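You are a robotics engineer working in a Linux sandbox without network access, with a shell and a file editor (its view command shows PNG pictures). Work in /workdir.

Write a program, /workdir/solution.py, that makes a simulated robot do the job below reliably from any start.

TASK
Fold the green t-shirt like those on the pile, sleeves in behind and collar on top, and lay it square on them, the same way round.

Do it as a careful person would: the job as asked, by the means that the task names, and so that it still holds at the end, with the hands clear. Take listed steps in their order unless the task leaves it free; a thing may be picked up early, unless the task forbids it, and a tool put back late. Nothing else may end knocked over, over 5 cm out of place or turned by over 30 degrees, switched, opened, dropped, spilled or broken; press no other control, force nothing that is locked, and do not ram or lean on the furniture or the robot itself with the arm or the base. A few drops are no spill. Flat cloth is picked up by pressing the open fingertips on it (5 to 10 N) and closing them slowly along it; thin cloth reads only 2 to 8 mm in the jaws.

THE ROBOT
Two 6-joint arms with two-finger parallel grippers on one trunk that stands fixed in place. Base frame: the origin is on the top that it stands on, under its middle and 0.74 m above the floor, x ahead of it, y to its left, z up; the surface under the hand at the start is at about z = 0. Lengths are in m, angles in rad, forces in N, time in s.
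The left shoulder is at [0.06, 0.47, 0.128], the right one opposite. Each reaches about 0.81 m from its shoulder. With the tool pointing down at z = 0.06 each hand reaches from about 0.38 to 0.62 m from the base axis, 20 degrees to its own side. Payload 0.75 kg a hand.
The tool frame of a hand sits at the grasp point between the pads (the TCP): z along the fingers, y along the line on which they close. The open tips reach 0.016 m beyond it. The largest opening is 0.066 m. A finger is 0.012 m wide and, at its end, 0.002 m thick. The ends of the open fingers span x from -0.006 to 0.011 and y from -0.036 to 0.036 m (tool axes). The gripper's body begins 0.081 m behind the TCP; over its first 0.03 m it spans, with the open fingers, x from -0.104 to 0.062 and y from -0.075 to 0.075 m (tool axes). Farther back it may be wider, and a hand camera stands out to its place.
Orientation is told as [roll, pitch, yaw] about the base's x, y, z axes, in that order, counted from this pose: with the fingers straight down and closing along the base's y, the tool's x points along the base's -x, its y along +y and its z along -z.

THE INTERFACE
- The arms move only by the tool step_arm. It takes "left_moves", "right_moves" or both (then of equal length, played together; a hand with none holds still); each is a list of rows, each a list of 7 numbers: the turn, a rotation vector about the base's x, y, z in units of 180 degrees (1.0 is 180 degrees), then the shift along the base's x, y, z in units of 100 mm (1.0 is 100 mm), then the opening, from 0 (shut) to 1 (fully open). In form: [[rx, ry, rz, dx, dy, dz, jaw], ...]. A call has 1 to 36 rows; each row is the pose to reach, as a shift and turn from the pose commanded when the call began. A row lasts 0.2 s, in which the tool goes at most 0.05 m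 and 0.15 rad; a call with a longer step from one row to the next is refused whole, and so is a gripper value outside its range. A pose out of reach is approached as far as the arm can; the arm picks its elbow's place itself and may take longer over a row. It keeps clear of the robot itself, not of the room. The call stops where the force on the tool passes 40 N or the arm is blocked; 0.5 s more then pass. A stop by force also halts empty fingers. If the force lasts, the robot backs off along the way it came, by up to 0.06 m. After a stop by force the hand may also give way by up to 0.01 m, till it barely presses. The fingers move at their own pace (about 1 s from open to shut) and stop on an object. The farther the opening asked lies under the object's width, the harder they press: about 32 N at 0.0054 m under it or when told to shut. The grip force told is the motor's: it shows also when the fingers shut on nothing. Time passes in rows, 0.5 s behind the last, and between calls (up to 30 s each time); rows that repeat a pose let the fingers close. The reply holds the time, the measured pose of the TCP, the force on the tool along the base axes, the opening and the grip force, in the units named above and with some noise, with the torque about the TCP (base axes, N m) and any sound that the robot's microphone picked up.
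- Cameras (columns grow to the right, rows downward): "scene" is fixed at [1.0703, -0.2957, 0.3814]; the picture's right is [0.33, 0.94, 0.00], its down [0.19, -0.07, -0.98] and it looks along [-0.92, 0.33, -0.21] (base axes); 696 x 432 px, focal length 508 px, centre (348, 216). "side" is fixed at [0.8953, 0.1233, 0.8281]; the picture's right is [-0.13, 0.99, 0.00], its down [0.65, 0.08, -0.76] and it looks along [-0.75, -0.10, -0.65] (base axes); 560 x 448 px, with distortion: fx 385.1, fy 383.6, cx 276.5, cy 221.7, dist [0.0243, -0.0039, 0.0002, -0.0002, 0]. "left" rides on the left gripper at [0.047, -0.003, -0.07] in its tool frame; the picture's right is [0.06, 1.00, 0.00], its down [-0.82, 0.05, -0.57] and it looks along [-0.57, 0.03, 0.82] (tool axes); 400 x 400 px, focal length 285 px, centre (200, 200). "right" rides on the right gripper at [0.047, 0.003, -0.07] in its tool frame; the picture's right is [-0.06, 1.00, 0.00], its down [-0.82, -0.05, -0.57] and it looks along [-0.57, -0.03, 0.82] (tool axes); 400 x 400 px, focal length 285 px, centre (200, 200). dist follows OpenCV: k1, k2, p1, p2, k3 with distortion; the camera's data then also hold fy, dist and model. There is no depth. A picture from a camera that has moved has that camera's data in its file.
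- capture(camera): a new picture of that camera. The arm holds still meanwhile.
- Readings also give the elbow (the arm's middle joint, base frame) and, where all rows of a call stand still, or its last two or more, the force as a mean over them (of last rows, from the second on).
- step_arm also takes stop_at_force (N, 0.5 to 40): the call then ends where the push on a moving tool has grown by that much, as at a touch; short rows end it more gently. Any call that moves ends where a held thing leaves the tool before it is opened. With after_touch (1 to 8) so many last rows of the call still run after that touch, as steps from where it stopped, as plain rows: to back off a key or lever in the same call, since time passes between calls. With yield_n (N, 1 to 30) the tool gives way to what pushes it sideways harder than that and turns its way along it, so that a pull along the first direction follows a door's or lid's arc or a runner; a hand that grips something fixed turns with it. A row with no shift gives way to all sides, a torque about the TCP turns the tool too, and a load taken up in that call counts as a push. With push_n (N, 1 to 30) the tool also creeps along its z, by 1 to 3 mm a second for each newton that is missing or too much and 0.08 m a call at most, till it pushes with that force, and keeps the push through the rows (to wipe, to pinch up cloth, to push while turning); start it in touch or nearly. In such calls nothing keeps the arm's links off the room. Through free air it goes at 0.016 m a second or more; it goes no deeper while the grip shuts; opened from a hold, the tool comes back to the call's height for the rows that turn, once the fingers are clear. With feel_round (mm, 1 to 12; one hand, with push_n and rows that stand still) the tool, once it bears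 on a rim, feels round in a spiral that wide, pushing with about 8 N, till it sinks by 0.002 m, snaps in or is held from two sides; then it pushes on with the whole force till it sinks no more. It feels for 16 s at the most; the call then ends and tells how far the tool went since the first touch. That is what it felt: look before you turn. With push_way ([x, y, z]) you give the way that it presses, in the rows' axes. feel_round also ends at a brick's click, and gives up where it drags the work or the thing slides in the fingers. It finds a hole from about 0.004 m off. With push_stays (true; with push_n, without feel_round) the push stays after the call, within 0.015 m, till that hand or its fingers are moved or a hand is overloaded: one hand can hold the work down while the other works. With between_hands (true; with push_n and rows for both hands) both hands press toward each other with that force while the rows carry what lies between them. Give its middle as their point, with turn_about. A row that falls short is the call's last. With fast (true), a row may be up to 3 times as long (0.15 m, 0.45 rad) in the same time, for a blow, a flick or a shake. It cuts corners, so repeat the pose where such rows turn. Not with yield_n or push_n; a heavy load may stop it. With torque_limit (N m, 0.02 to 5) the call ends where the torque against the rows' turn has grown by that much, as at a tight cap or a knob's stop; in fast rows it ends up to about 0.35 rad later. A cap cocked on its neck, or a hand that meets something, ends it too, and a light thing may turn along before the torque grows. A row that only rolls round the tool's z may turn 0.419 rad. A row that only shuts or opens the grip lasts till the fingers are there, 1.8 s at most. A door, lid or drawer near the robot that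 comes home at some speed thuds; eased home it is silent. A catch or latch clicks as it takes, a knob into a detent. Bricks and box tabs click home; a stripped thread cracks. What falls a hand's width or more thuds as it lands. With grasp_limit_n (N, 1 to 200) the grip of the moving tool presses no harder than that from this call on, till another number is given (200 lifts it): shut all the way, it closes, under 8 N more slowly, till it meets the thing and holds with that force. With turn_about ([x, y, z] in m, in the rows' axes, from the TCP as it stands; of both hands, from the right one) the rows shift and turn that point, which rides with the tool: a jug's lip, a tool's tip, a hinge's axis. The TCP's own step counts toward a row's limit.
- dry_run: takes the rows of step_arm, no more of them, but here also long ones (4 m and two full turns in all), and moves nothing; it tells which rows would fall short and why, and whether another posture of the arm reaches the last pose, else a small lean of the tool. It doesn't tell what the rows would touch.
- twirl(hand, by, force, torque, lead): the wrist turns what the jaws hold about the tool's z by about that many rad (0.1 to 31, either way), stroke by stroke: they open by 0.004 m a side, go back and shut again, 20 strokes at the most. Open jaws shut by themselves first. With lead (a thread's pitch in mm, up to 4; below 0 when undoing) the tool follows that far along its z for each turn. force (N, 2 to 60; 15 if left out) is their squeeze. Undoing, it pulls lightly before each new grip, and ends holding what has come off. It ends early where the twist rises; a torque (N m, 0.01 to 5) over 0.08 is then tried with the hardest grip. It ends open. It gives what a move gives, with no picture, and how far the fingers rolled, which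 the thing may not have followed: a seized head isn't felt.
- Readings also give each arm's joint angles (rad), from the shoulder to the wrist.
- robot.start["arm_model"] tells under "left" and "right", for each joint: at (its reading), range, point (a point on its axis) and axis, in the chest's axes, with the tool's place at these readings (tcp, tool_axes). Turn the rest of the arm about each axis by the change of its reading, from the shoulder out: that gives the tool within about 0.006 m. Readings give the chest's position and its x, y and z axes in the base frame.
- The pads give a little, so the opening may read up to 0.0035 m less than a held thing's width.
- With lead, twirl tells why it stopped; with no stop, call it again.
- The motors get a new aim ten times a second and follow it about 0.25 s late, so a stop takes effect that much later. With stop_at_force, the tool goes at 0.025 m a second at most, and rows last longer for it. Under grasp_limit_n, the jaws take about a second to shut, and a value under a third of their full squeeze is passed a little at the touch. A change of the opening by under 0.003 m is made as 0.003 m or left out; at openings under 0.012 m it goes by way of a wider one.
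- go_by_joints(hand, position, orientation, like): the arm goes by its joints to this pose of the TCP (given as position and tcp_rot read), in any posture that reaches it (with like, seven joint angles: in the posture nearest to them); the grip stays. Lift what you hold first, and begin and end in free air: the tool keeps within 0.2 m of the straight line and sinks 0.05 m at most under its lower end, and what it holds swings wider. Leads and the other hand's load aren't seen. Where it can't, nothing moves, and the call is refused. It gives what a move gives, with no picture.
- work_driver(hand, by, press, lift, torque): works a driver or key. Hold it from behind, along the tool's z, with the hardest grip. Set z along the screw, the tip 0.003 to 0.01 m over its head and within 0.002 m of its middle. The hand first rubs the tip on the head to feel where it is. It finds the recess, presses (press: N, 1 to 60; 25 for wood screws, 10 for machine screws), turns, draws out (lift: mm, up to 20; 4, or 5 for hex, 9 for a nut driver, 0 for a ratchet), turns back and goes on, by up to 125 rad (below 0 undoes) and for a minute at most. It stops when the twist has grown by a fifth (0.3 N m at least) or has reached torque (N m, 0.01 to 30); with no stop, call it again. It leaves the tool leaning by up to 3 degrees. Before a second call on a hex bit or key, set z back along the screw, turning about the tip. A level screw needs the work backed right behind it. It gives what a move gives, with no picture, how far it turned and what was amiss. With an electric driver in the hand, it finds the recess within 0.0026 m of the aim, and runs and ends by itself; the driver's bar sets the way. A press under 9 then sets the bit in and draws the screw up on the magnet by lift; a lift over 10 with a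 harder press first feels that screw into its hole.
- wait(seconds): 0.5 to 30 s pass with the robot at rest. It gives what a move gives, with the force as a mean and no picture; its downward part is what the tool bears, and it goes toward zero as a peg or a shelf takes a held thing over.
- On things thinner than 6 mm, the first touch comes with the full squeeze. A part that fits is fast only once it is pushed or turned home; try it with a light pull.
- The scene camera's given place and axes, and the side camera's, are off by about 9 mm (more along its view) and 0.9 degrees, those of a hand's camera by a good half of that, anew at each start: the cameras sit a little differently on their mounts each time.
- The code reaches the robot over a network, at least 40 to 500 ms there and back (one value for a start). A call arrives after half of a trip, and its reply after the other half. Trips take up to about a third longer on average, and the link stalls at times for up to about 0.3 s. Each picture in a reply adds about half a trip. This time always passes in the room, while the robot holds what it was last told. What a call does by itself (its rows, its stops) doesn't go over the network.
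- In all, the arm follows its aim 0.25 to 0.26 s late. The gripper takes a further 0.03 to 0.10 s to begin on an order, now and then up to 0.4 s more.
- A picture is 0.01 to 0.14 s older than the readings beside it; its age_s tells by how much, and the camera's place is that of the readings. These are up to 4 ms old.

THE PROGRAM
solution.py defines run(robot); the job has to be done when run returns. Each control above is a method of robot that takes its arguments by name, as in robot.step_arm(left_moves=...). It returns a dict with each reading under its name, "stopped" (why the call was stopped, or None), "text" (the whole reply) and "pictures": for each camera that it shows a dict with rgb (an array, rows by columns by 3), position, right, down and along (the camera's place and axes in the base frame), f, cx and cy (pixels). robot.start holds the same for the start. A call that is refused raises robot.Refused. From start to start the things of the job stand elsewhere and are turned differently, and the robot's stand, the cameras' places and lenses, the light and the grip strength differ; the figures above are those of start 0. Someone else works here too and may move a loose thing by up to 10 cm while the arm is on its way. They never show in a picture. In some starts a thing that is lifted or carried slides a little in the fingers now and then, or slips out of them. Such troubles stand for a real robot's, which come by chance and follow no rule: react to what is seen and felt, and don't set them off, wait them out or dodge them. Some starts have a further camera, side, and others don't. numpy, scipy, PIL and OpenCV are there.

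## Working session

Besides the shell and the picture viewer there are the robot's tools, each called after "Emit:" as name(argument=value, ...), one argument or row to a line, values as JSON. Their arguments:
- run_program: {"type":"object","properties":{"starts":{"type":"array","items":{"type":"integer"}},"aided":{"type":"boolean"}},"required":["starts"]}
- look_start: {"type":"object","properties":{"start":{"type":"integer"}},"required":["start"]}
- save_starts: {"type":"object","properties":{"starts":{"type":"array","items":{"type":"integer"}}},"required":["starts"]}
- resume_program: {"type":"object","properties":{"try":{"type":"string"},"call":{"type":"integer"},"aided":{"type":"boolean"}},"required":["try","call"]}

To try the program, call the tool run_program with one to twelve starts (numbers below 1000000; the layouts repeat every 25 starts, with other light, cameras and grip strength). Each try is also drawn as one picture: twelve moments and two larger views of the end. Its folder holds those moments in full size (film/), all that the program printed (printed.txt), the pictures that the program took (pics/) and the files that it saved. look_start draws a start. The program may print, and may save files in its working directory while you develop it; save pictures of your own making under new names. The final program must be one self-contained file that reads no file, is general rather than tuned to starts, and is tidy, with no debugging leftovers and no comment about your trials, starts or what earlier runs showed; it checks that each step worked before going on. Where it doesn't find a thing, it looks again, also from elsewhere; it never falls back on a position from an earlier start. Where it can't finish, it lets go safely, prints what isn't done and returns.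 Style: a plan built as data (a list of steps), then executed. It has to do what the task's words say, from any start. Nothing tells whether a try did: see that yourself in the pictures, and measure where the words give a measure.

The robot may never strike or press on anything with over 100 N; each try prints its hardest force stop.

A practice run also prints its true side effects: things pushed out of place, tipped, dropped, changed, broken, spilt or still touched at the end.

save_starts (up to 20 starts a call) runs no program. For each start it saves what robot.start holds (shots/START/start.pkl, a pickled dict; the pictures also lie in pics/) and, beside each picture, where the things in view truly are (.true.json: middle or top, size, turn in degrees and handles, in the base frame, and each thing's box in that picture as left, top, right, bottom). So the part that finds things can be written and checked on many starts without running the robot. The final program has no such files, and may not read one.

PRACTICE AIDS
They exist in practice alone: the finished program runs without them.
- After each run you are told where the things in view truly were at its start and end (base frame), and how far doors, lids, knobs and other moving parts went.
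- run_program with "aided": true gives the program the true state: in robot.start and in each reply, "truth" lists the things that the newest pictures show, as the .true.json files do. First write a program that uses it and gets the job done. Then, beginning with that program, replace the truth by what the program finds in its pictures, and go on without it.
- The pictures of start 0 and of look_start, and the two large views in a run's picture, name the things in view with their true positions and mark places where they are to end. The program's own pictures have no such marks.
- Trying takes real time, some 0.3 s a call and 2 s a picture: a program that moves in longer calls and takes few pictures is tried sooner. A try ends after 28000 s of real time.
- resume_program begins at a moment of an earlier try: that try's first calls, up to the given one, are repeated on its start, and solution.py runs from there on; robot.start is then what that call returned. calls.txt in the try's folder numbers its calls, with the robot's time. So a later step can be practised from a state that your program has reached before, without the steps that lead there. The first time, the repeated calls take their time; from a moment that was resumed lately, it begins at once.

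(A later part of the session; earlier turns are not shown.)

View /workdir/tmp/m_scene0.jpg

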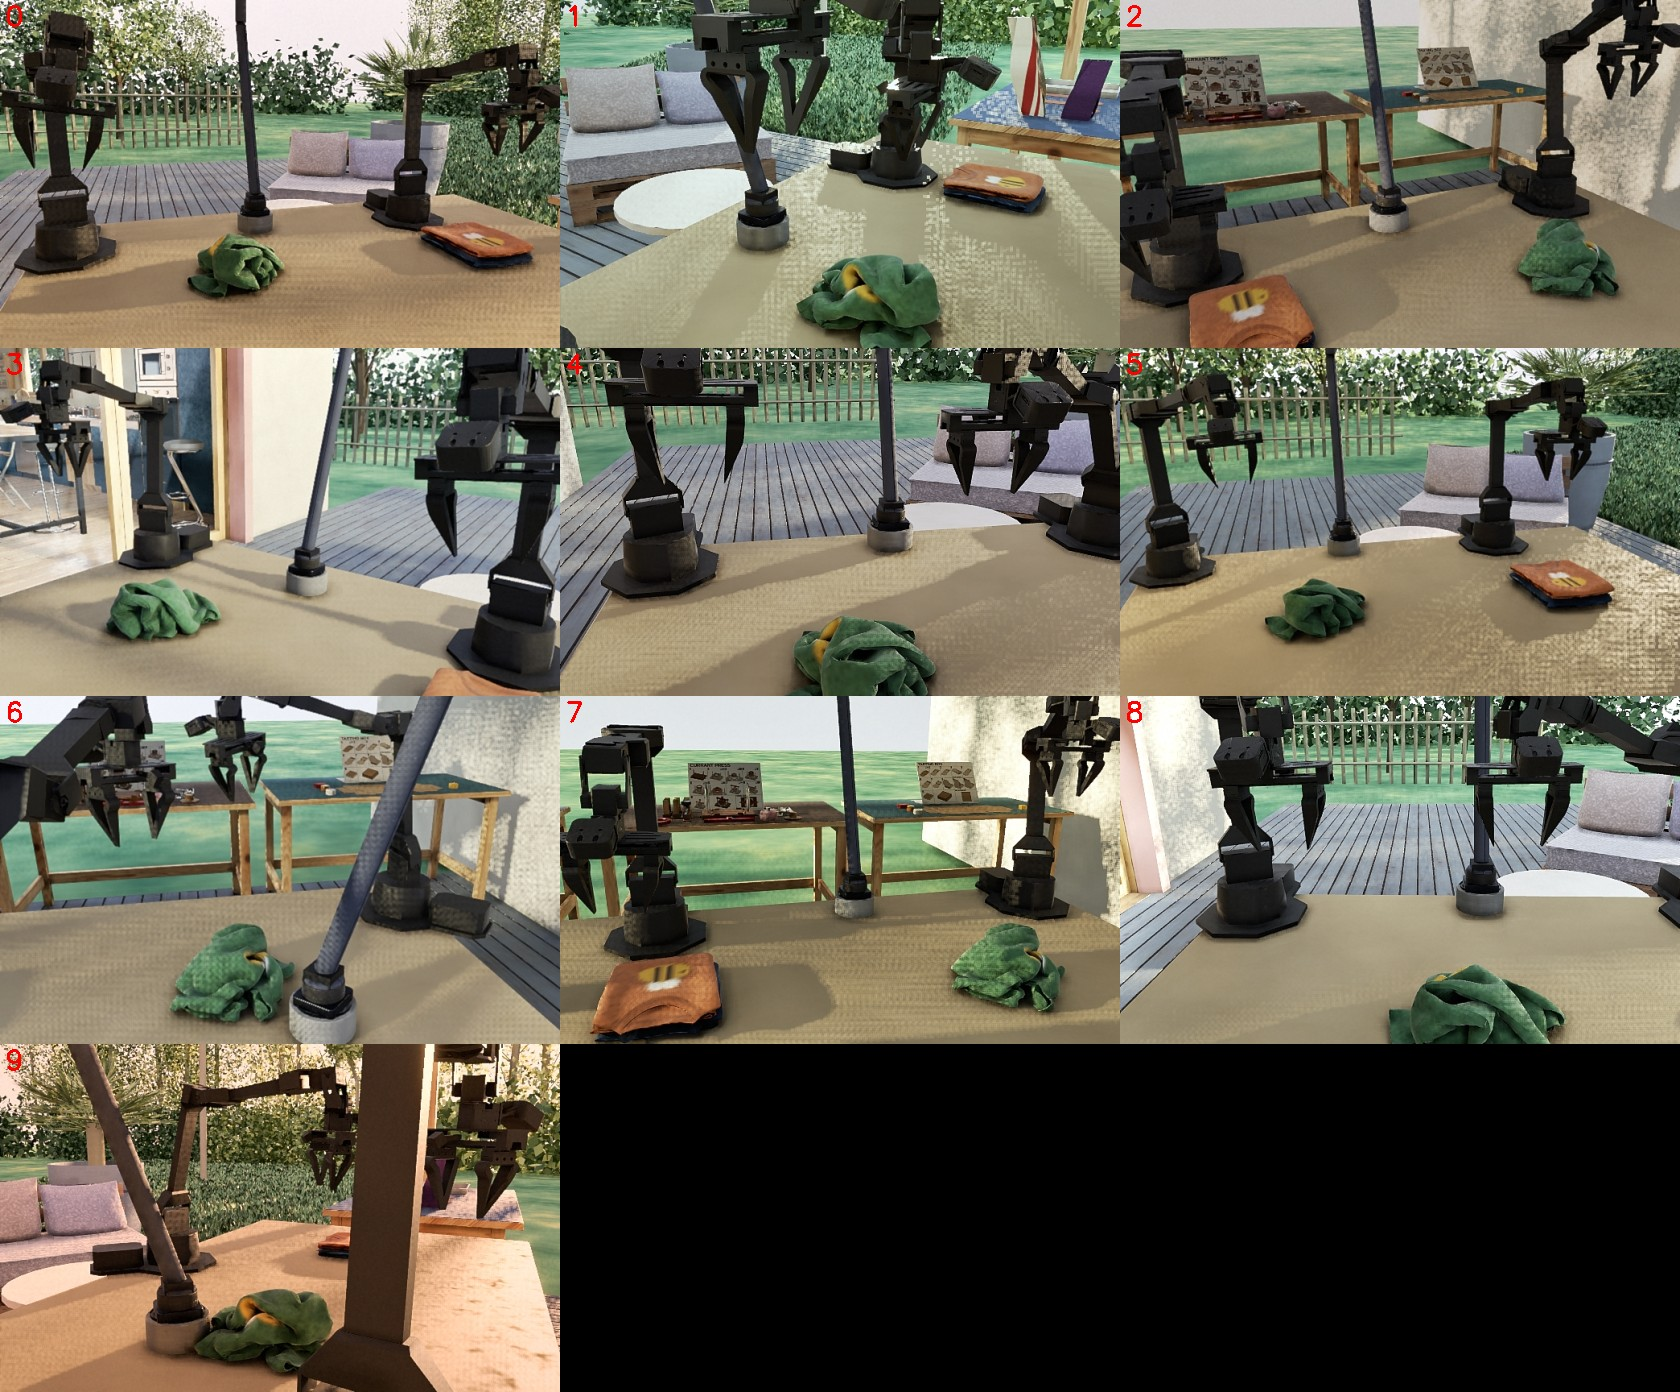

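View /workdir/tmp/m_side0.jpg

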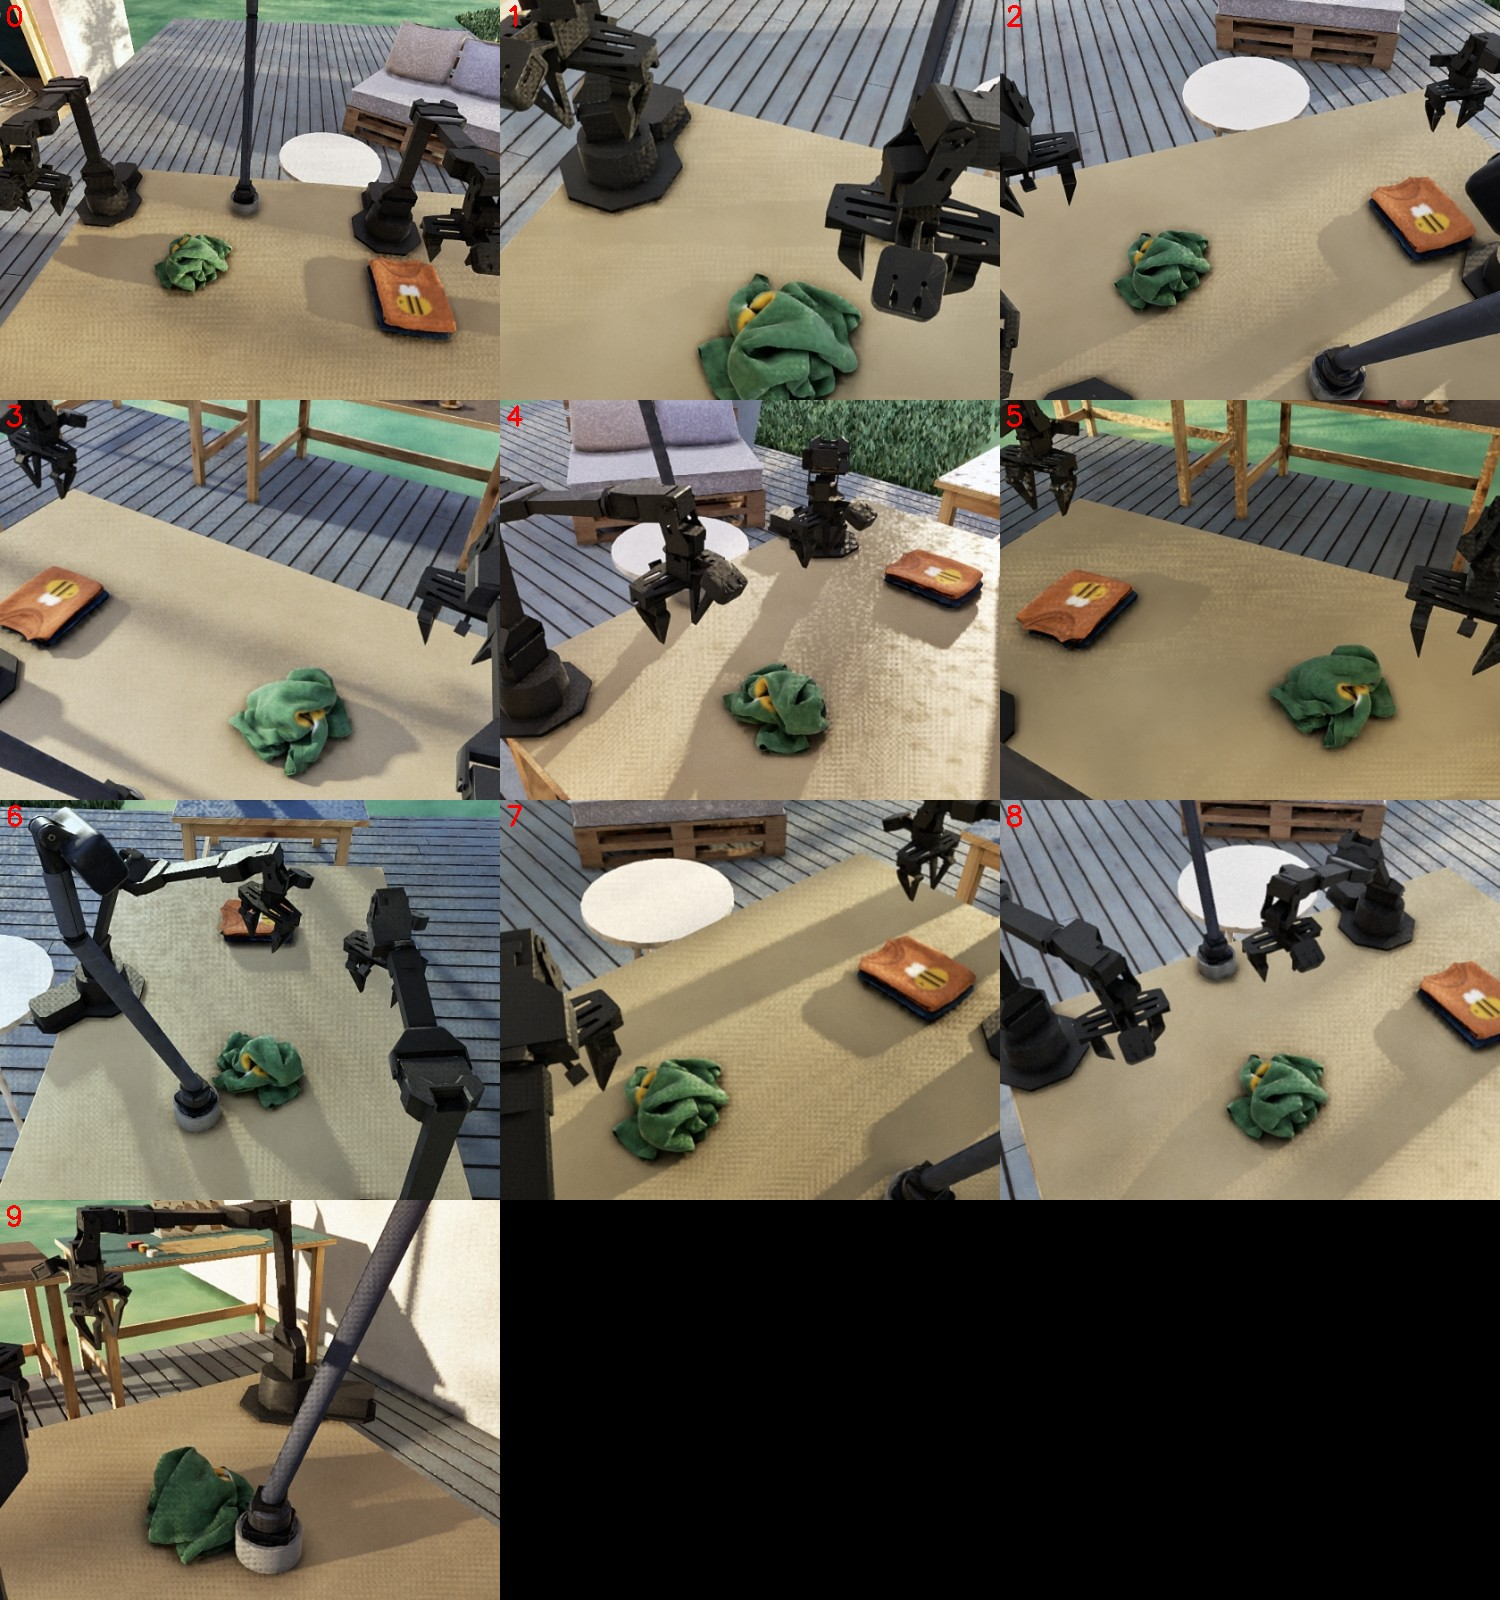

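View /workdir/tmp/m_scene1.jpg

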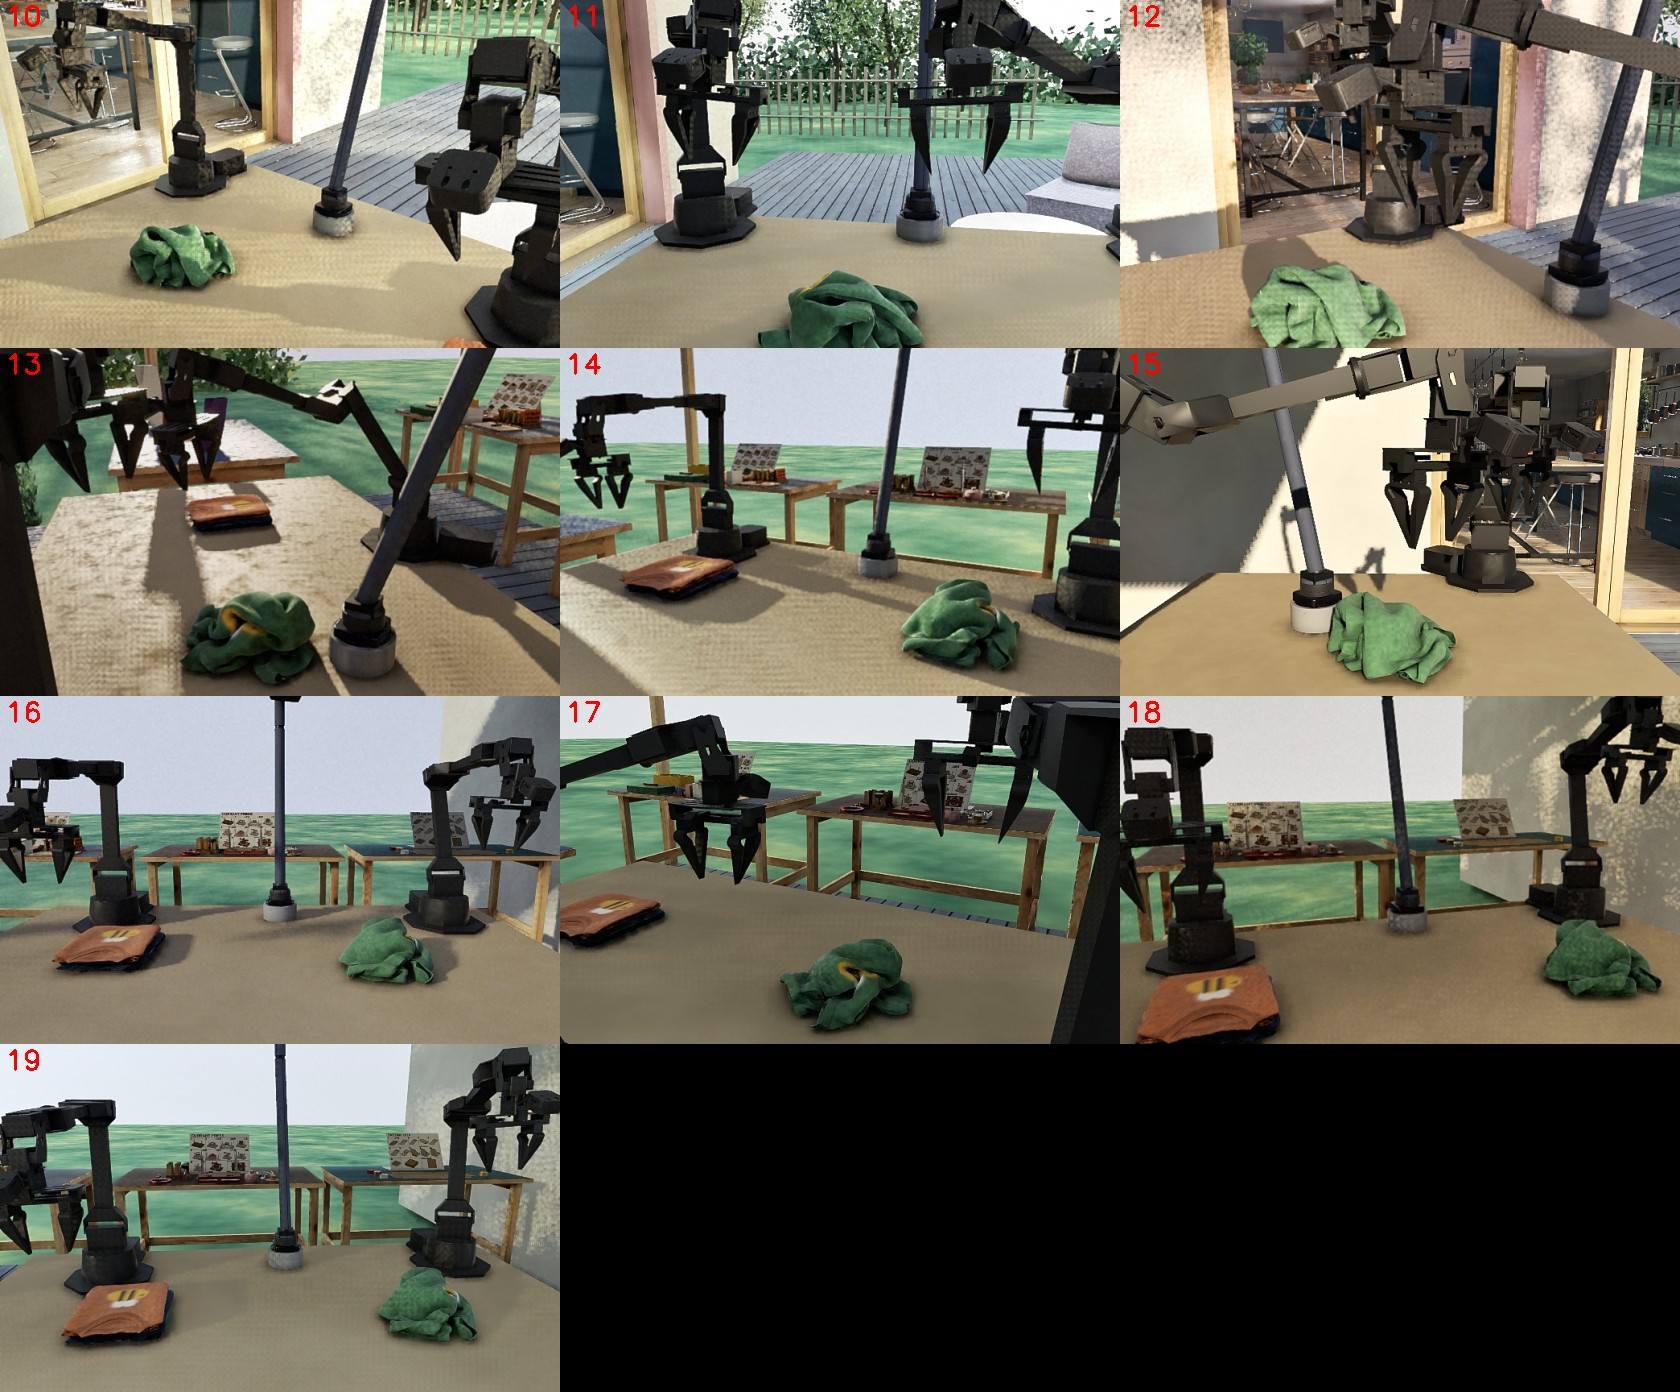

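View /workdir/tmp/m_side1.jpg

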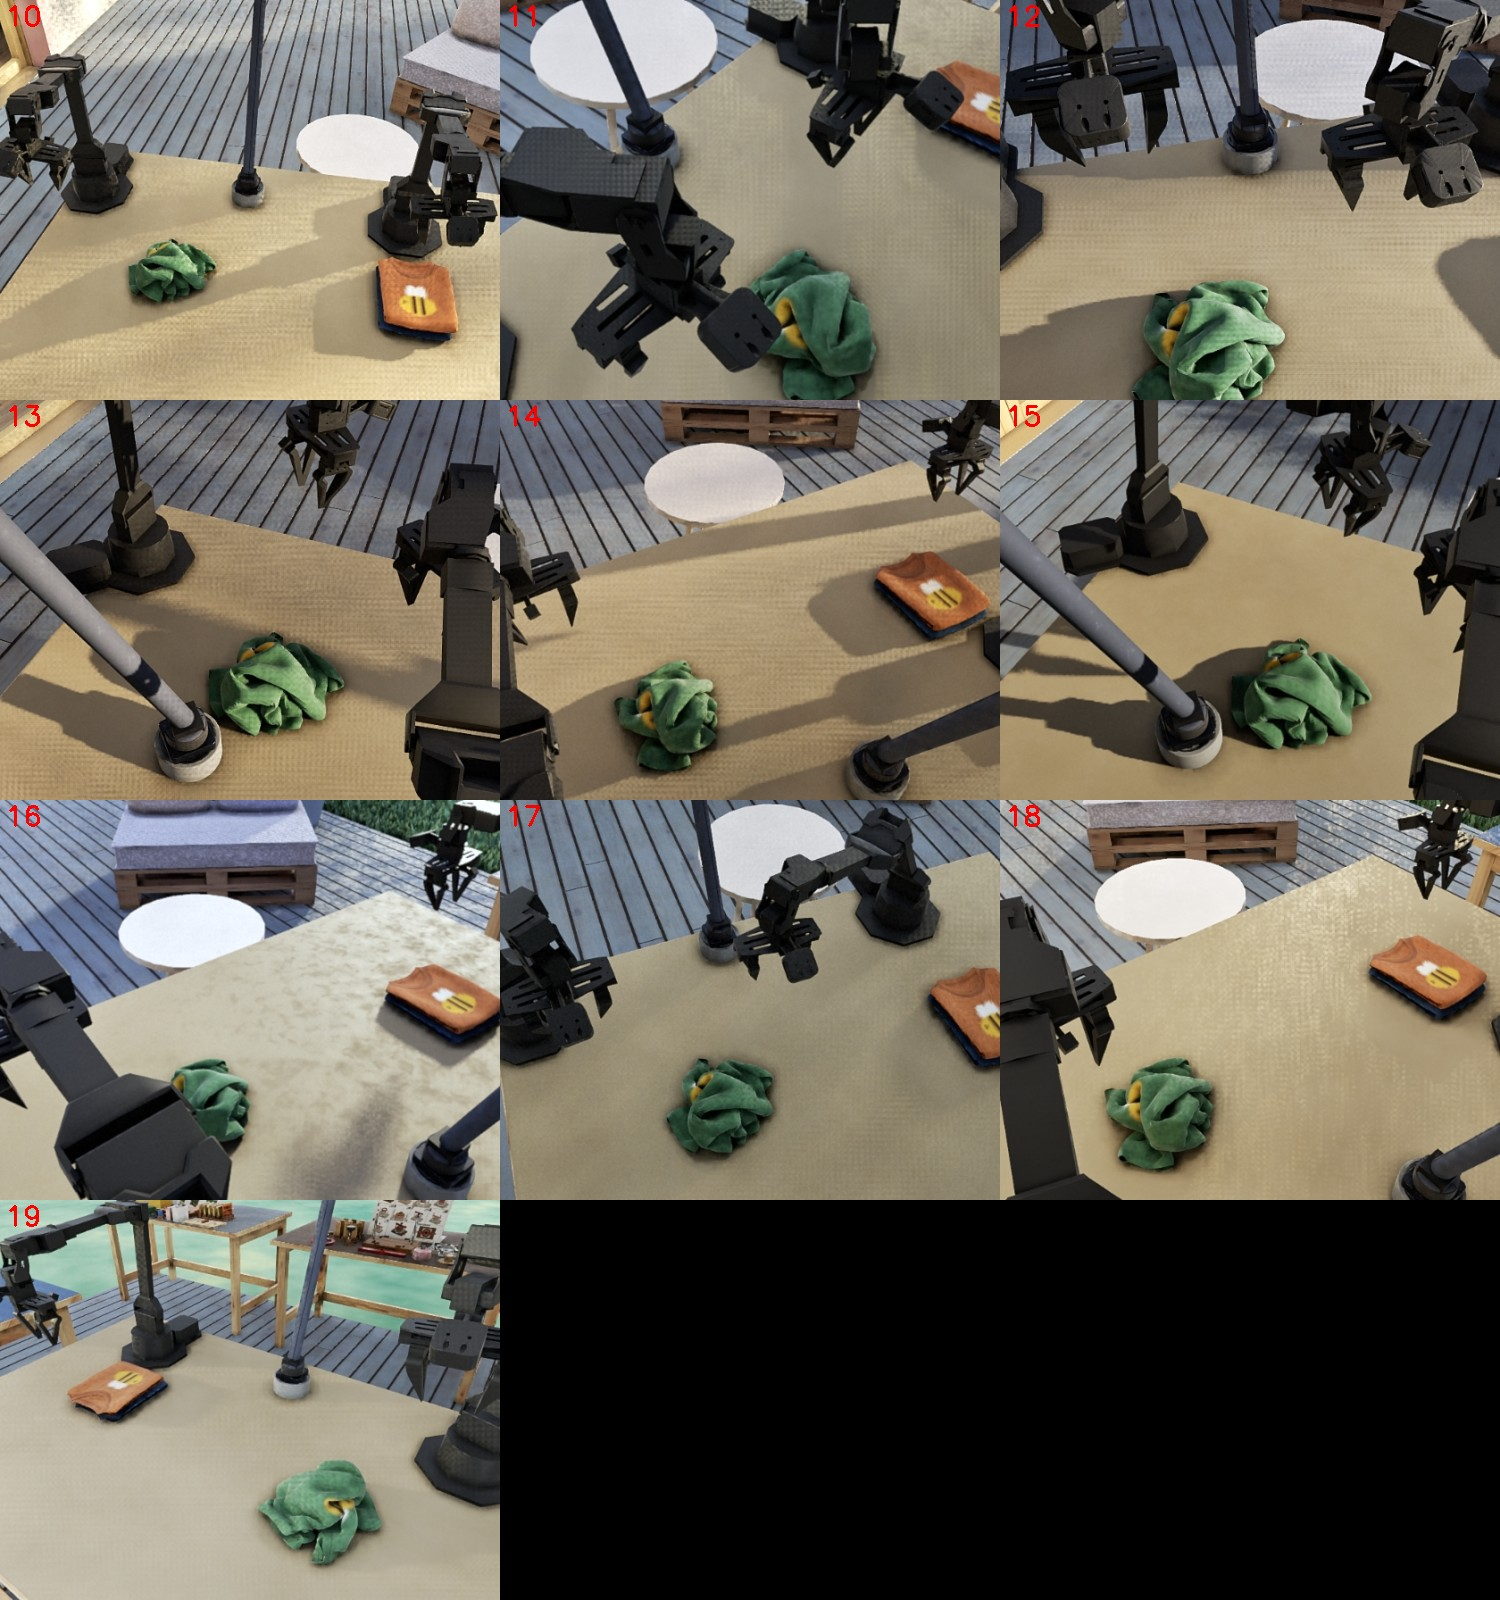

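```bash
cd /workdir; mkdir -p dev; cat > dev/base.py <<'E'
import math, time, pickle, os
import numpy as np, cv2
from scipy.spatial.transform import Rotation as Rot
R0=np.diag([-1.,1.,-1.])
SH={'left':np.array([0.06,0.47,0.128]),'right':np.array([0.06,-0.47,0.128])}
def rpy(r,p,y): return Rot.from_euler('xyz',[r,p,y]).as_matrix()@R0
def rv(v): return Rot.from_rotvec(v).as_matrix()
def lg(R): return Rot.from_matrix(R).as_rotvec()
class Rig:
    def __init__(s,robot):
        s.r=robot; s.last=robot.start; s.jaw={h:min(1,robot.start[h+'_finger_gap']/0.066) if robot.start[h+'_finger_gap']>0.012 else 0. for h in SH}; s.log=[]; s.w0=time.time()
    def pos(s,h): return np.array(s.last[h+'_position'],float)
    def rot(s,h): return rpy(*s.last[h+'_tcp_rot'])
    def rec(s,tag,res):
        d={k:v for k,v in res.items() if k not in('text',)}
        d['tag']=tag; s.log.append(d)
        sh=[t for t in res.get('truth',[]) if 'green' in t['name']] if isinstance(res.get('truth'),list) else res.get('truth')
        print(f"[{time.time()-s.w0:.0f}s t={res.get('t')}] {tag} stop={res.get('stopped')} pics={list(res.get('pictures',{}))}")
        for h in SH:
            if h+'_position' in res: print('    ',h,res[h+'_position'],res[h+'_tcp_rot'],'F',res[h+'_force'],'gap',res[h+'_finger_gap'],res[h+'_gripper_force'])
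        if sh: print('    ',sh)
    def call(s,tag,**k):
        res=s.r.step_arm(**k); s.last=res; s.rec(tag,res); return res
    def path(s,tag,way,step=0.045,turn=0.14,hold=0,**k):
        """way: {hand:[(pos,R,jaw),...]} absolute, relative to measured"""
        hs=list(way); n=len(way[hs[0]])
        cur={h:(s.pos(h),s.rot(h),s.jaw[h]) for h in hs}; seq={h:[] for h in hs}; ref={h:cur[h] for h in hs}
        for i in range(n):
            nx={h:tuple(c if w is None else w for w,c in zip(way[h][i],cur[h])) for h in hs}
            m=max(max(1,math.ceil(np.linalg.norm(np.array(nx[h][0])-cur[h][0])/step),math.ceil(np.linalg.norm(lg(nx[h][1]@cur[h][1].T))/turn)) for h in hs)
            for h in hs:
                w=lg(nx[h][1]@cur[h][1].T)
                for j in range(1,m+1):
                    seq[h].append((cur[h][0]+(np.array(nx[h][0])-cur[h][0])*j/m, rv(w*j/m)@cur[h][1], cur[h][2]+(nx[h][2]-cur[h][2])*j/m))
                cur[h]=(np.array(nx[h][0],float),nx[h][1],nx[h][2])
        for h in hs: seq[h]+=[seq[h][-1]]*hold
        N=len(seq[hs[0]])
        for a in range(0,N,36):
            args={h+'_moves':[[*(lg(R@ref[h][1].T)/math.pi).tolist(),*((p-ref[h][0])*10).tolist(),float(np.clip(j,0,1))] for p,R,j in seq[h][a:a+36]] for h in hs}
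            res=s.call(tag,**args,**k)
            for h in hs: ref[h]=seq[h][min(N,a+36)-1]; s.jaw[h]=ref[h][2]
            if res['stopped']: break
        return res
    def go(s,h,p=None,R=None,jaw=None,**k): return s.path('go '+h,{h:[(p,R,jaw)]},**k)
    def cap(s,c):
        res=s.r.capture(camera=c); s.rec('cap '+c,res)
        if 'left_position' in res: s.last=res
        return res['pictures'][c]
    def save(s): pickle.dump(s.log,open('log.pkl','wb'))
def truth(res,name='green'):
    t=res['truth']
    if isinstance(t,dict): t=t['things']
    return [x for x in t if name in x['name']]
E
cat > dev/e1.py <<'E'
def run(robot):
    g=Rig(robot)
    try:
        print(robot.start.get('truth'))
        c=np.array(truth(robot.start)[0]['centre'])
        g.path('look',{'left':[([0.26,0.48,0.25],rpy(0,0.4,0),1)],'right':[([c[0]-0.1,c[1],0.25],rpy(0,0.2,0),1)]})
        print(g.last['text'])
        g.cap('left'); g.cap('right')
        print(g.last['text'])
        g.go('right',[c[0],c[1],0.15],rpy(0,0,0.8))
        g.go('right',[c[0],c[1],0.05])
        g.go('right',jaw=0,hold=5)
        g.cap('right')
        g.go('right',[0.35,-0.1,0.3])
        g.cap('side')
        g.go('right',[0.35,-0.1,0.55],rpy(0,-1.2,0.9))
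        g.cap('side'); g.cap('scene')
        g.go('left',[0.33,0.25,0.3],rpy(0,-0.9,-1.57))
        g.cap('left')
    finally: g.save()
E
cat dev/base.py dev/e1.py > solution.py
```

```text
(no output)
```

Emit:
run_program(
  starts=[0],
  aided=true,
)

```text
start 0: the program ran to its end; ended at 19 s after 14 calls; force stops 0; side effects: bee shirt is still touched; picture: runs/003_start0/film.png
truly, at the start (base frame, m): green t-shirt middle [0.274, -0.116, 0.029], its own corners (two of the hem, then the upper outer ends) [[0.322, -0.105, 0.001], [0.274, -0.103, 0.001], [0.22, -0.038, 0.002], [0.294, -0.217, 0.005]], the middle of its top edge [0.223, -0.139, 0.002], 22% lying open; folded t-shirt middle [0.307, 0.483, 0.031], turned 91.0 degrees; folded t-shirt middle [0.309, 0.48, 0.01], turned 89.0 degrees
truly, at the end (base frame, m): green t-shirt middle [0.374, -0.055, 0.449], its own corners (two of the hem, then the upper outer ends) [[0.4, -0.034, 0.467], [0.396, -0.005, 0.426], [0.349, 0.008, 0.348], [0.46, 0.0, 0.304]], the middle of its top edge [0.367, -0.071, 0.324], 11% lying open; folded t-shirt middle [0.307, 0.483, 0.031], turned 91.0 degrees; folded t-shirt middle [0.309, 0.48, 0.01], turned 89.0 degrees
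': 0.298, 'own_corners': [[0.368, -0.1, 0.183], [0.36, -0.109, 0.138], [0.347, -0.053, 0.076], [0.407, -0.125, 0.012]], 'lies_open': 0.13, 'neck': [0.281, -0.098, 0.09]}]
[59s t=14.4] go right stop=None pics=[]
     left [0.2608, 0.4793, 0.2507] [0.0, 0.4, 0.0] F [1.3, -0.7, -0.7] gap 0.066 0.0
     right [0.3542, -0.0955, 0.5424] [0.021, -1.176, 0.881] F [1.8, 3.5, 4.4] gap 0.0088 28.4
     [{'name': 'green t-shirt', 'centre': [0.375, -0.054, 0.45], 'corners': [[0.321, 0.014, 0.443], [0.315, -0.096, 0.318], [0.426, -0.101, 0.49], [0.473, 0.003, 0.319]], 'top_z': 0.573, 'own_corners': [[0.401, -0.033, 0.467], [0.395, -0.006, 0.425], [0.35, 0.014, 0.354], [0.464, -0.001, 0.306]], 'lies_open': 0.12, 'neck': [0.365, -0.067, 0.324]}]
[60s t=None] cap side stop=None pics=['side']
     [{'name': 'green t-shirt', 'centre': [0.374, -0.056, 0.449], 'corners': [[0.32, 0.011, 0.44], [0.314, -0.105, 0.302], [0.425, -0.103, 0.489], [0.466, -0.001, 0.315]], 'top_z': 0.572, 'own_corners': [[0.4, -0.035, 0.466], [0.396, -0.007, 0.425], [0.354, 0.011, 0.352], [0.457, -0.006, 0.302]], 'lies_open': 0.12, 'neck': [0.365, -0.076, 0.325]}]
[63s t=None] cap scene stop=None pics=['scene']
     [{'name': 'green t-shirt', 'centre': [0.375, -0.053, 0.449], 'corners': [[0.314, 0.007, 0.44], [0.32, -0.097, 0.3], [0.438, -0.091, 0.496], [0.467, 0.01, 0.318]], 'top_z': 0.573, 'own_corners': [[0.401, -0.034, 0.467], [0.396, -0.005, 0.426], [0.353, 0.014, 0.35], [0.458, 0.005, 0.305]], 'lies_open': 0.11, 'neck': [0.369, -0.067, 0.324]}]
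[83s t=18.5] go left stop=None pics=[]
     left [0.3277, 0.2536, 0.3001] [-0.014, -0.904, -1.552] F [-0.6, 0.6, -0.2] gap 0.066 0.1
     right [0.3542, -0.0955, 0.5425] [0.021, -1.18, 0.881] F [3.1, 3.0, 3.6] gap 0.0088 28.3
     [{'name': 'green t-shirt', 'centre': [0.374, -0.055, 0.449], 'corners': [[0.306, -0.01, 0.433], [0.317, -0.099, 0.301], [0.437, -0.092, 0.496], [0.469, 0.004, 0.318]], 'top_z': 0.573, 'own_corners': [[0.4, -0.034, 0.467], [0.396, -0.005, 0.426], [0.35, 0.009, 0.348], [0.46, -0.001, 0.305]], 'lies_open': 0.11, 'neck': [0.368, -0.07, 0.324]}]
[85s t=None] cap left stop=None pics=['left']
     [{'name': 'green t-shirt', 'centre': [0.374, -0.055, 0.449], 'corners': [[0.306, -0.01, 0.433], [0.316, -0.099, 0.301], [0.437, -0.092, 0.496], [0.469, 0.004, 0.317]], 'top_z': 0.573, 'own_corners': [[0.4, -0.035, 0.466], [0.396, -0.006, 0.426], [0.35, 0.008, 0.348], [0.459, -0.001, 0.304]], 'lies_open': 0.11, 'neck': [0.367, -0.071, 0.324]}]
```

```bash
cd /workdir; ls -R runs/003_start0; cat runs/003_start0/calls.txt; cut -c1-220 runs/003_start0/printed.txt
```

```text
runs/003_start0:
calls.txt
film
film.png
log.pkl
pics
printed.txt
solution.py

runs/003_start0/film:
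00_0s.png
01_0s.png
02_6s.png
03_6s.png
04_6s.png
05_12s.png
06_12s.png
07_15s.png
08_15s.png
09_15s.png
10_19s.png
11_19s.png

runs/003_start0/pics:
000_left.json
000_left.png
000_right.json
000_right.png
000_scene.json
000_scene.png
000_side.json
000_side.png
002_left.json
002_left.png
003_right.json
003_right.png
008_right.json
008_right.png
011_side.json
011_side.png
013_side.json
013_side.png
014_scene.json
014_scene.png
016_left.json
016_left.png
1 2.2 s step_arm
2 2.4 s capture
3 2.7 s capture
4 4.7 s step_arm
5 6.0 s step_arm
6 9.3 s step_arm
7 9.5 s capture
8 11.5 s step_arm
9 11.7 s capture
10 14.4 s step_arm
11 14.6 s capture
12 14.9 s capture
13 18.5 s step_arm
14 18.6 s capture
[{'name': 'green t-shirt', 'centre': [0.274, -0.116, 0.029], 'corners': [[0.207, -0.012, 0.007], [0.172, -0.169, 0.018], [0.304, -0.222, 0.01], [0.37, -0.098, 0.011]], 'top_z': 0.091, 'own_corners': [[0.322, -0.105, 0.00
[2s t=2.2] look stop=None pics=[]
     left [0.2628, 0.4794, 0.2511] [0.0, 0.393, -0.002] F [3.2, 0.2, 0.7] gap 0.066 0.0
     right [0.1726, -0.1213, 0.2478] [-0.016, 0.192, 0.002] F [-1.5, -2.8, -1.9] gap 0.066 0.0
     [{'name': 'green t-shirt', 'centre': [0.274, -0.116, 0.029], 'corners': [[0.207, -0.012, 0.007], [0.172, -0.169, 0.018], [0.304, -0.222, 0.01], [0.37, -0.098, 0.011]], 'top_z': 0.091, 'own_corners': [[0.322, -0.105,
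t: 2.2
left_position: [0.2628, 0.4794, 0.2511]
left_tcp_rot: [0.0, 0.393, -0.002]
left_force: [3.2, 0.2, 0.7]
left_torque: [-0.05, -0.15, 0.03]
left_finger_gap: 0.066
left_gripper_force: 0.0
left_joint angles: [-0.033, -0.264, 0.0, 1.826, -0.014, 1.97, -0.037]
left_elbow: [0.0391, 0.469, 0.4331]
right_position: [0.1726, -0.1213, 0.2478]
right_tcp_rot: [-0.016, 0.192, 0.002]
right_force: [-1.5, -2.8, -1.9]
right_torque: [-0.12, 0.0, 0.03]
right_finger_gap: 0.066
right_gripper_force: 0.0
right_joint angles: [1.166, 0.08, 0.0, 1.417, 0.173, 1.731, 1.182]
right_elbow: [0.093, -0.3931, 0.422]
left joints allow a turn about the tool's z of: [2.967, -2.967]
right joints allow a turn about the tool's z of: [1.745, -4.189]
chest position: [0.0001, -0.0, 0.128]
chest axes: [[1.0, 0.0, 0.0], [0.0, 1.0, 0.0], [0.0, 0.0, 1.0]]
[2s t=None] cap left stop=None pics=['left']
     [{'name': 'green t-shirt', 'centre': [0.274, -0.116, 0.029], 'corners': [[0.207, -0.012, 0.007], [0.172, -0.169, 0.018], [0.304, -0.222, 0.01], [0.37, -0.098, 0.011]], 'top_z': 0.091, 'own_corners': [[0.322, -0.105,
[3s t=None] cap right stop=None pics=['right']
     [{'name': 'green t-shirt', 'centre': [0.274, -0.116, 0.029], 'corners': [[0.207, -0.012, 0.007], [0.172, -0.169, 0.018], [0.304, -0.222, 0.01], [0.37, -0.098, 0.011]], 'top_z': 0.091, 'own_corners': [[0.322, -0.105,
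t: 2.2
left_position: [0.2628, 0.4794, 0.2511]
left_tcp_rot: [0.0, 0.393, -0.002]
left_force: [3.2, 0.2, 0.7]
left_torque: [-0.05, -0.15, 0.03]
left_finger_gap: 0.066
left_gripper_force: 0.0
left_joint angles: [-0.033, -0.264, 0.0, 1.826, -0.014, 1.97, -0.037]
left_elbow: [0.0391, 0.469, 0.4331]
right_position: [0.1726, -0.1213, 0.2478]
right_tcp_rot: [-0.016, 0.192, 0.002]
right_force: [-1.5, -2.8, -1.9]
right_torque: [-0.12, 0.0, 0.03]
right_finger_gap: 0.066
right_gripper_force: 0.0
right_joint angles: [1.166, 0.08, 0.0, 1.417, 0.173, 1.731, 1.182]
right_elbow: [0.093, -0.3931, 0.422]
left joints allow a turn about the tool's z of: [2.967, -2.967]
right joints allow a turn about the tool's z of: [1.745, -4.189]
chest position: [0.0001, -0.0, 0.128]
chest axes: [[1.0, 0.0, 0.0], [0.0, 1.0, 0.0], [0.0, 0.0, 1.0]]
[5s t=4.7] go right stop=None pics=[]
     left [0.2618, 0.4792, 0.2511] [0.0, 0.398, 0.0] F [3.0, -0.2, 0.7] gap 0.066 0.0
     right [0.273, -0.1132, 0.1548] [0.021, 0.0, 0.79] F [-1.2, 1.0, 0.2] gap 0.066 0.0
     [{'name': 'green t-shirt', 'centre': [0.274, -0.116, 0.029], 'corners': [[0.207, -0.012, 0.007], [0.172, -0.169, 0.018], [0.304, -0.222, 0.01], [0.37, -0.098, 0.011]], 'top_z': 0.091, 'own_corners': [[0.322, -0.105,
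[9s t=6.0] go right stop=None pics=[]
     left [0.2616, 0.4792, 0.251] [0.0, 0.398, 0.0] F [2.2, 0.4, 1.2] gap 0.066 0.0
     right [0.2756, -0.1144, 0.0515] [0.018, 0.0, 0.796] F [0.4, -0.4, 2.1] gap 0.066 0.0
     [{'name': 'green t-shirt', 'centre': [0.272, -0.116, 0.022], 'corners': [[0.202, -0.011, 0.007], [0.171, -0.17, 0.018], [0.304, -0.223, 0.008], [0.369, -0.098, 0.011]], 'top_z': 0.068, 'own_corners': [[0.322, -0.105
[32s t=9.3] go right stop=None pics=[]
     left [0.2612, 0.4793, 0.2507] [0.0, 0.4, 0.0] F [1.7, -0.3, 0.7] gap 0.066 0.0
     right [0.2758, -0.1153, 0.0497] [0.018, 0.0, 0.801] F [-0.3, -1.4, 1.6] gap 0.0089 28.7
     [{'name': 'green t-shirt', 'centre': [0.272, -0.117, 0.022], 'corners': [[0.205, -0.01, 0.01], [0.171, -0.17, 0.018], [0.304, -0.224, 0.007], [0.366, -0.095, 0.011]], 'top_z': 0.066, 'own_corners': [[0.322, -0.105, 
[35s t=None] cap right stop=None pics=['right']
     [{'name': 'green t-shirt', 'centre': [0.272, -0.117, 0.022], 'corners': [[0.205, -0.01, 0.01], [0.171, -0.17, 0.018], [0.304, -0.224, 0.007], [0.366, -0.095, 0.011]], 'top_z': 0.066, 'own_corners': [[0.322, -0.105, 
[46s t=11.5] go right stop=None pics=[]
     left [0.261, 0.4793, 0.2506] [0.0, 0.4, 0.0] F [1.9, -0.1, 1.2] gap 0.066 0.1
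     right [0.3522, -0.0954, 0.2948] [0.016, 0.01, 0.801] F [-4.2, -3.4, -3.3] gap 0.0088 28.2
     [{'name': 'green t-shirt', 'centre': [0.347, -0.091, 0.179], 'corners': [[0.37, 0.001, 0.22], [0.22, -0.099, 0.083], [0.252, -0.131, 0.099], [0.437, -0.097, 0.097]], 'top_z': 0.295, 'own_corners': [[0.366, -0.101, 0
[48s t=None] cap side stop=None pics=['side']
     [{'name': 'green t-shirt', 'centre': [0.349, -0.092, 0.182], 'corners': [[0.37, 0.002, 0.224], [0.228, -0.096, 0.081], [0.271, -0.138, 0.103], [0.438, -0.099, 0.101]], 'top_z': 0.298, 'own_corners': [[0.368, -0.1, 0
[59s t=14.4] go right stop=None pics=[]
     left [0.2608, 0.4793, 0.2507] [0.0, 0.4, 0.0] F [1.3, -0.7, -0.7] gap 0.066 0.0
     right [0.3542, -0.0955, 0.5424] [0.021, -1.176, 0.881] F [1.8, 3.5, 4.4] gap 0.0088 28.4
     [{'name': 'green t-shirt', 'centre': [0.375, -0.054, 0.45], 'corners': [[0.321, 0.014, 0.443], [0.315, -0.096, 0.318], [0.426, -0.101, 0.49], [0.473, 0.003, 0.319]], 'top_z': 0.573, 'own_corners': [[0.401, -0.033, 0
[60s t=None] cap side stop=None pics=['side']
     [{'name': 'green t-shirt', 'centre': [0.374, -0.056, 0.449], 'corners': [[0.32, 0.011, 0.44], [0.314, -0.105, 0.302], [0.425, -0.103, 0.489], [0.466, -0.001, 0.315]], 'top_z': 0.572, 'own_corners': [[0.4, -0.035, 0.
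[63s t=None] cap scene stop=None pics=['scene']
     [{'name': 'green t-shirt', 'centre': [0.375, -0.053, 0.449], 'corners': [[0.314, 0.007, 0.44], [0.32, -0.097, 0.3], [0.438, -0.091, 0.496], [0.467, 0.01, 0.318]], 'top_z': 0.573, 'own_corners': [[0.401, -0.034, 0.46
[83s t=18.5] go left stop=None pics=[]
     left [0.3277, 0.2536, 0.3001] [-0.014, -0.904, -1.552] F [-0.6, 0.6, -0.2] gap 0.066 0.1
     right [0.3542, -0.0955, 0.5425] [0.021, -1.18, 0.881] F [3.1, 3.0, 3.6] gap 0.0088 28.3
     [{'name': 'green t-shirt', 'centre': [0.374, -0.055, 0.449], 'corners': [[0.306, -0.01, 0.433], [0.317, -0.099, 0.301], [0.437, -0.092, 0.496], [0.469, 0.004, 0.318]], 'top_z': 0.573, 'own_corners': [[0.4, -0.034, 0
[85s t=None] cap left stop=None pics=['left']
     [{'name': 'green t-shirt', 'centre': [0.374, -0.055, 0.449], 'corners': [[0.306, -0.01, 0.433], [0.316, -0.099, 0.301], [0.437, -0.092, 0.496], [0.469, 0.004, 0.317]], 'top_z': 0.573, 'own_corners': [[0.4, -0.035, 0
```

View /workdir/runs/003_start0/film.png

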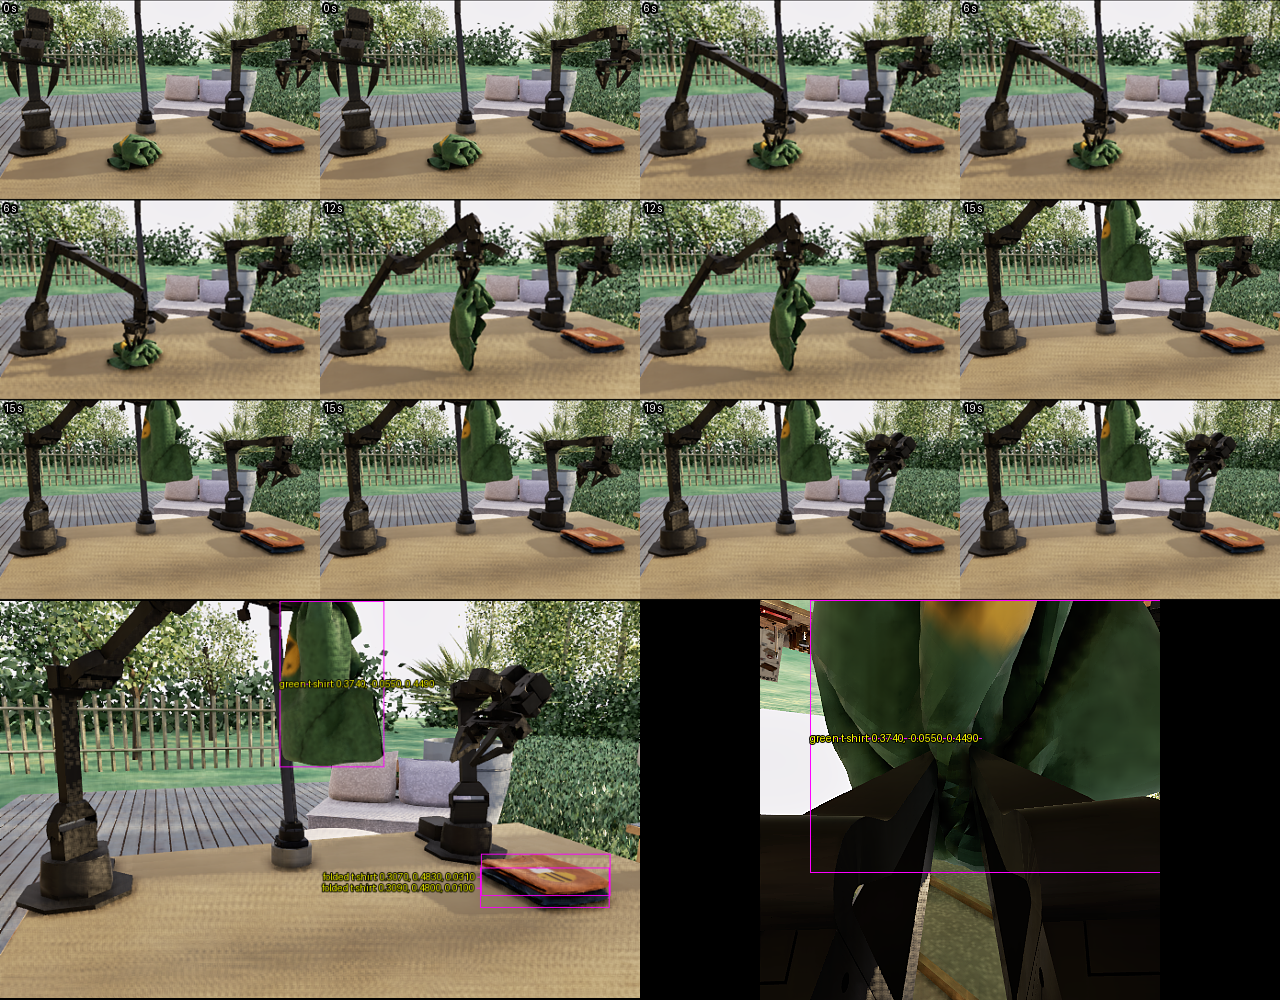

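```bash
cd /workdir; cat > dev/mont.py <<'E'
import sys,glob,cv2,numpy as np,os
def mont(files,out,h=400,cols=4):
    ims=[]
    for f in files:
        im=cv2.imread(f) if isinstance(f,str) else f
        s=min(h/im.shape[0],h/im.shape[1]) ; im=cv2.resize(im,None,fx=s,fy=s,interpolation=cv2.INTER_AREA if s<1 else cv2.INTER_CUBIC)
        c=np.zeros((h,h,3),np.uint8); c[:im.shape[0],:im.shape[1]]=im[:h,:h]
        if isinstance(f,str): cv2.putText(c,os.path.basename(f)[:-4],(3,14),0,0.5,(0,255,255),1)
        ims.append(c)
    cols=min(cols,len(ims))
    while len(ims)%cols: ims.append(ims[0]*0)
    cv2.imwrite(out,np.vstack([np.hstack(ims[i:i+cols]) for i in range(0,len(ims),cols)]),[cv2.IMWRITE_JPEG_QUALITY,88])
if __name__=='__main__':
    mont(sys.argv[4:],sys.argv[1],int(sys.argv[2]),int(sys.argv[3]))
E
python3 dev/mont.py tmp/a.jpg 500 3 runs/003_start0/pics/{002_left,003_right,008_right,011_side,013_side,016_left}.png
```

```text
(no output)
```

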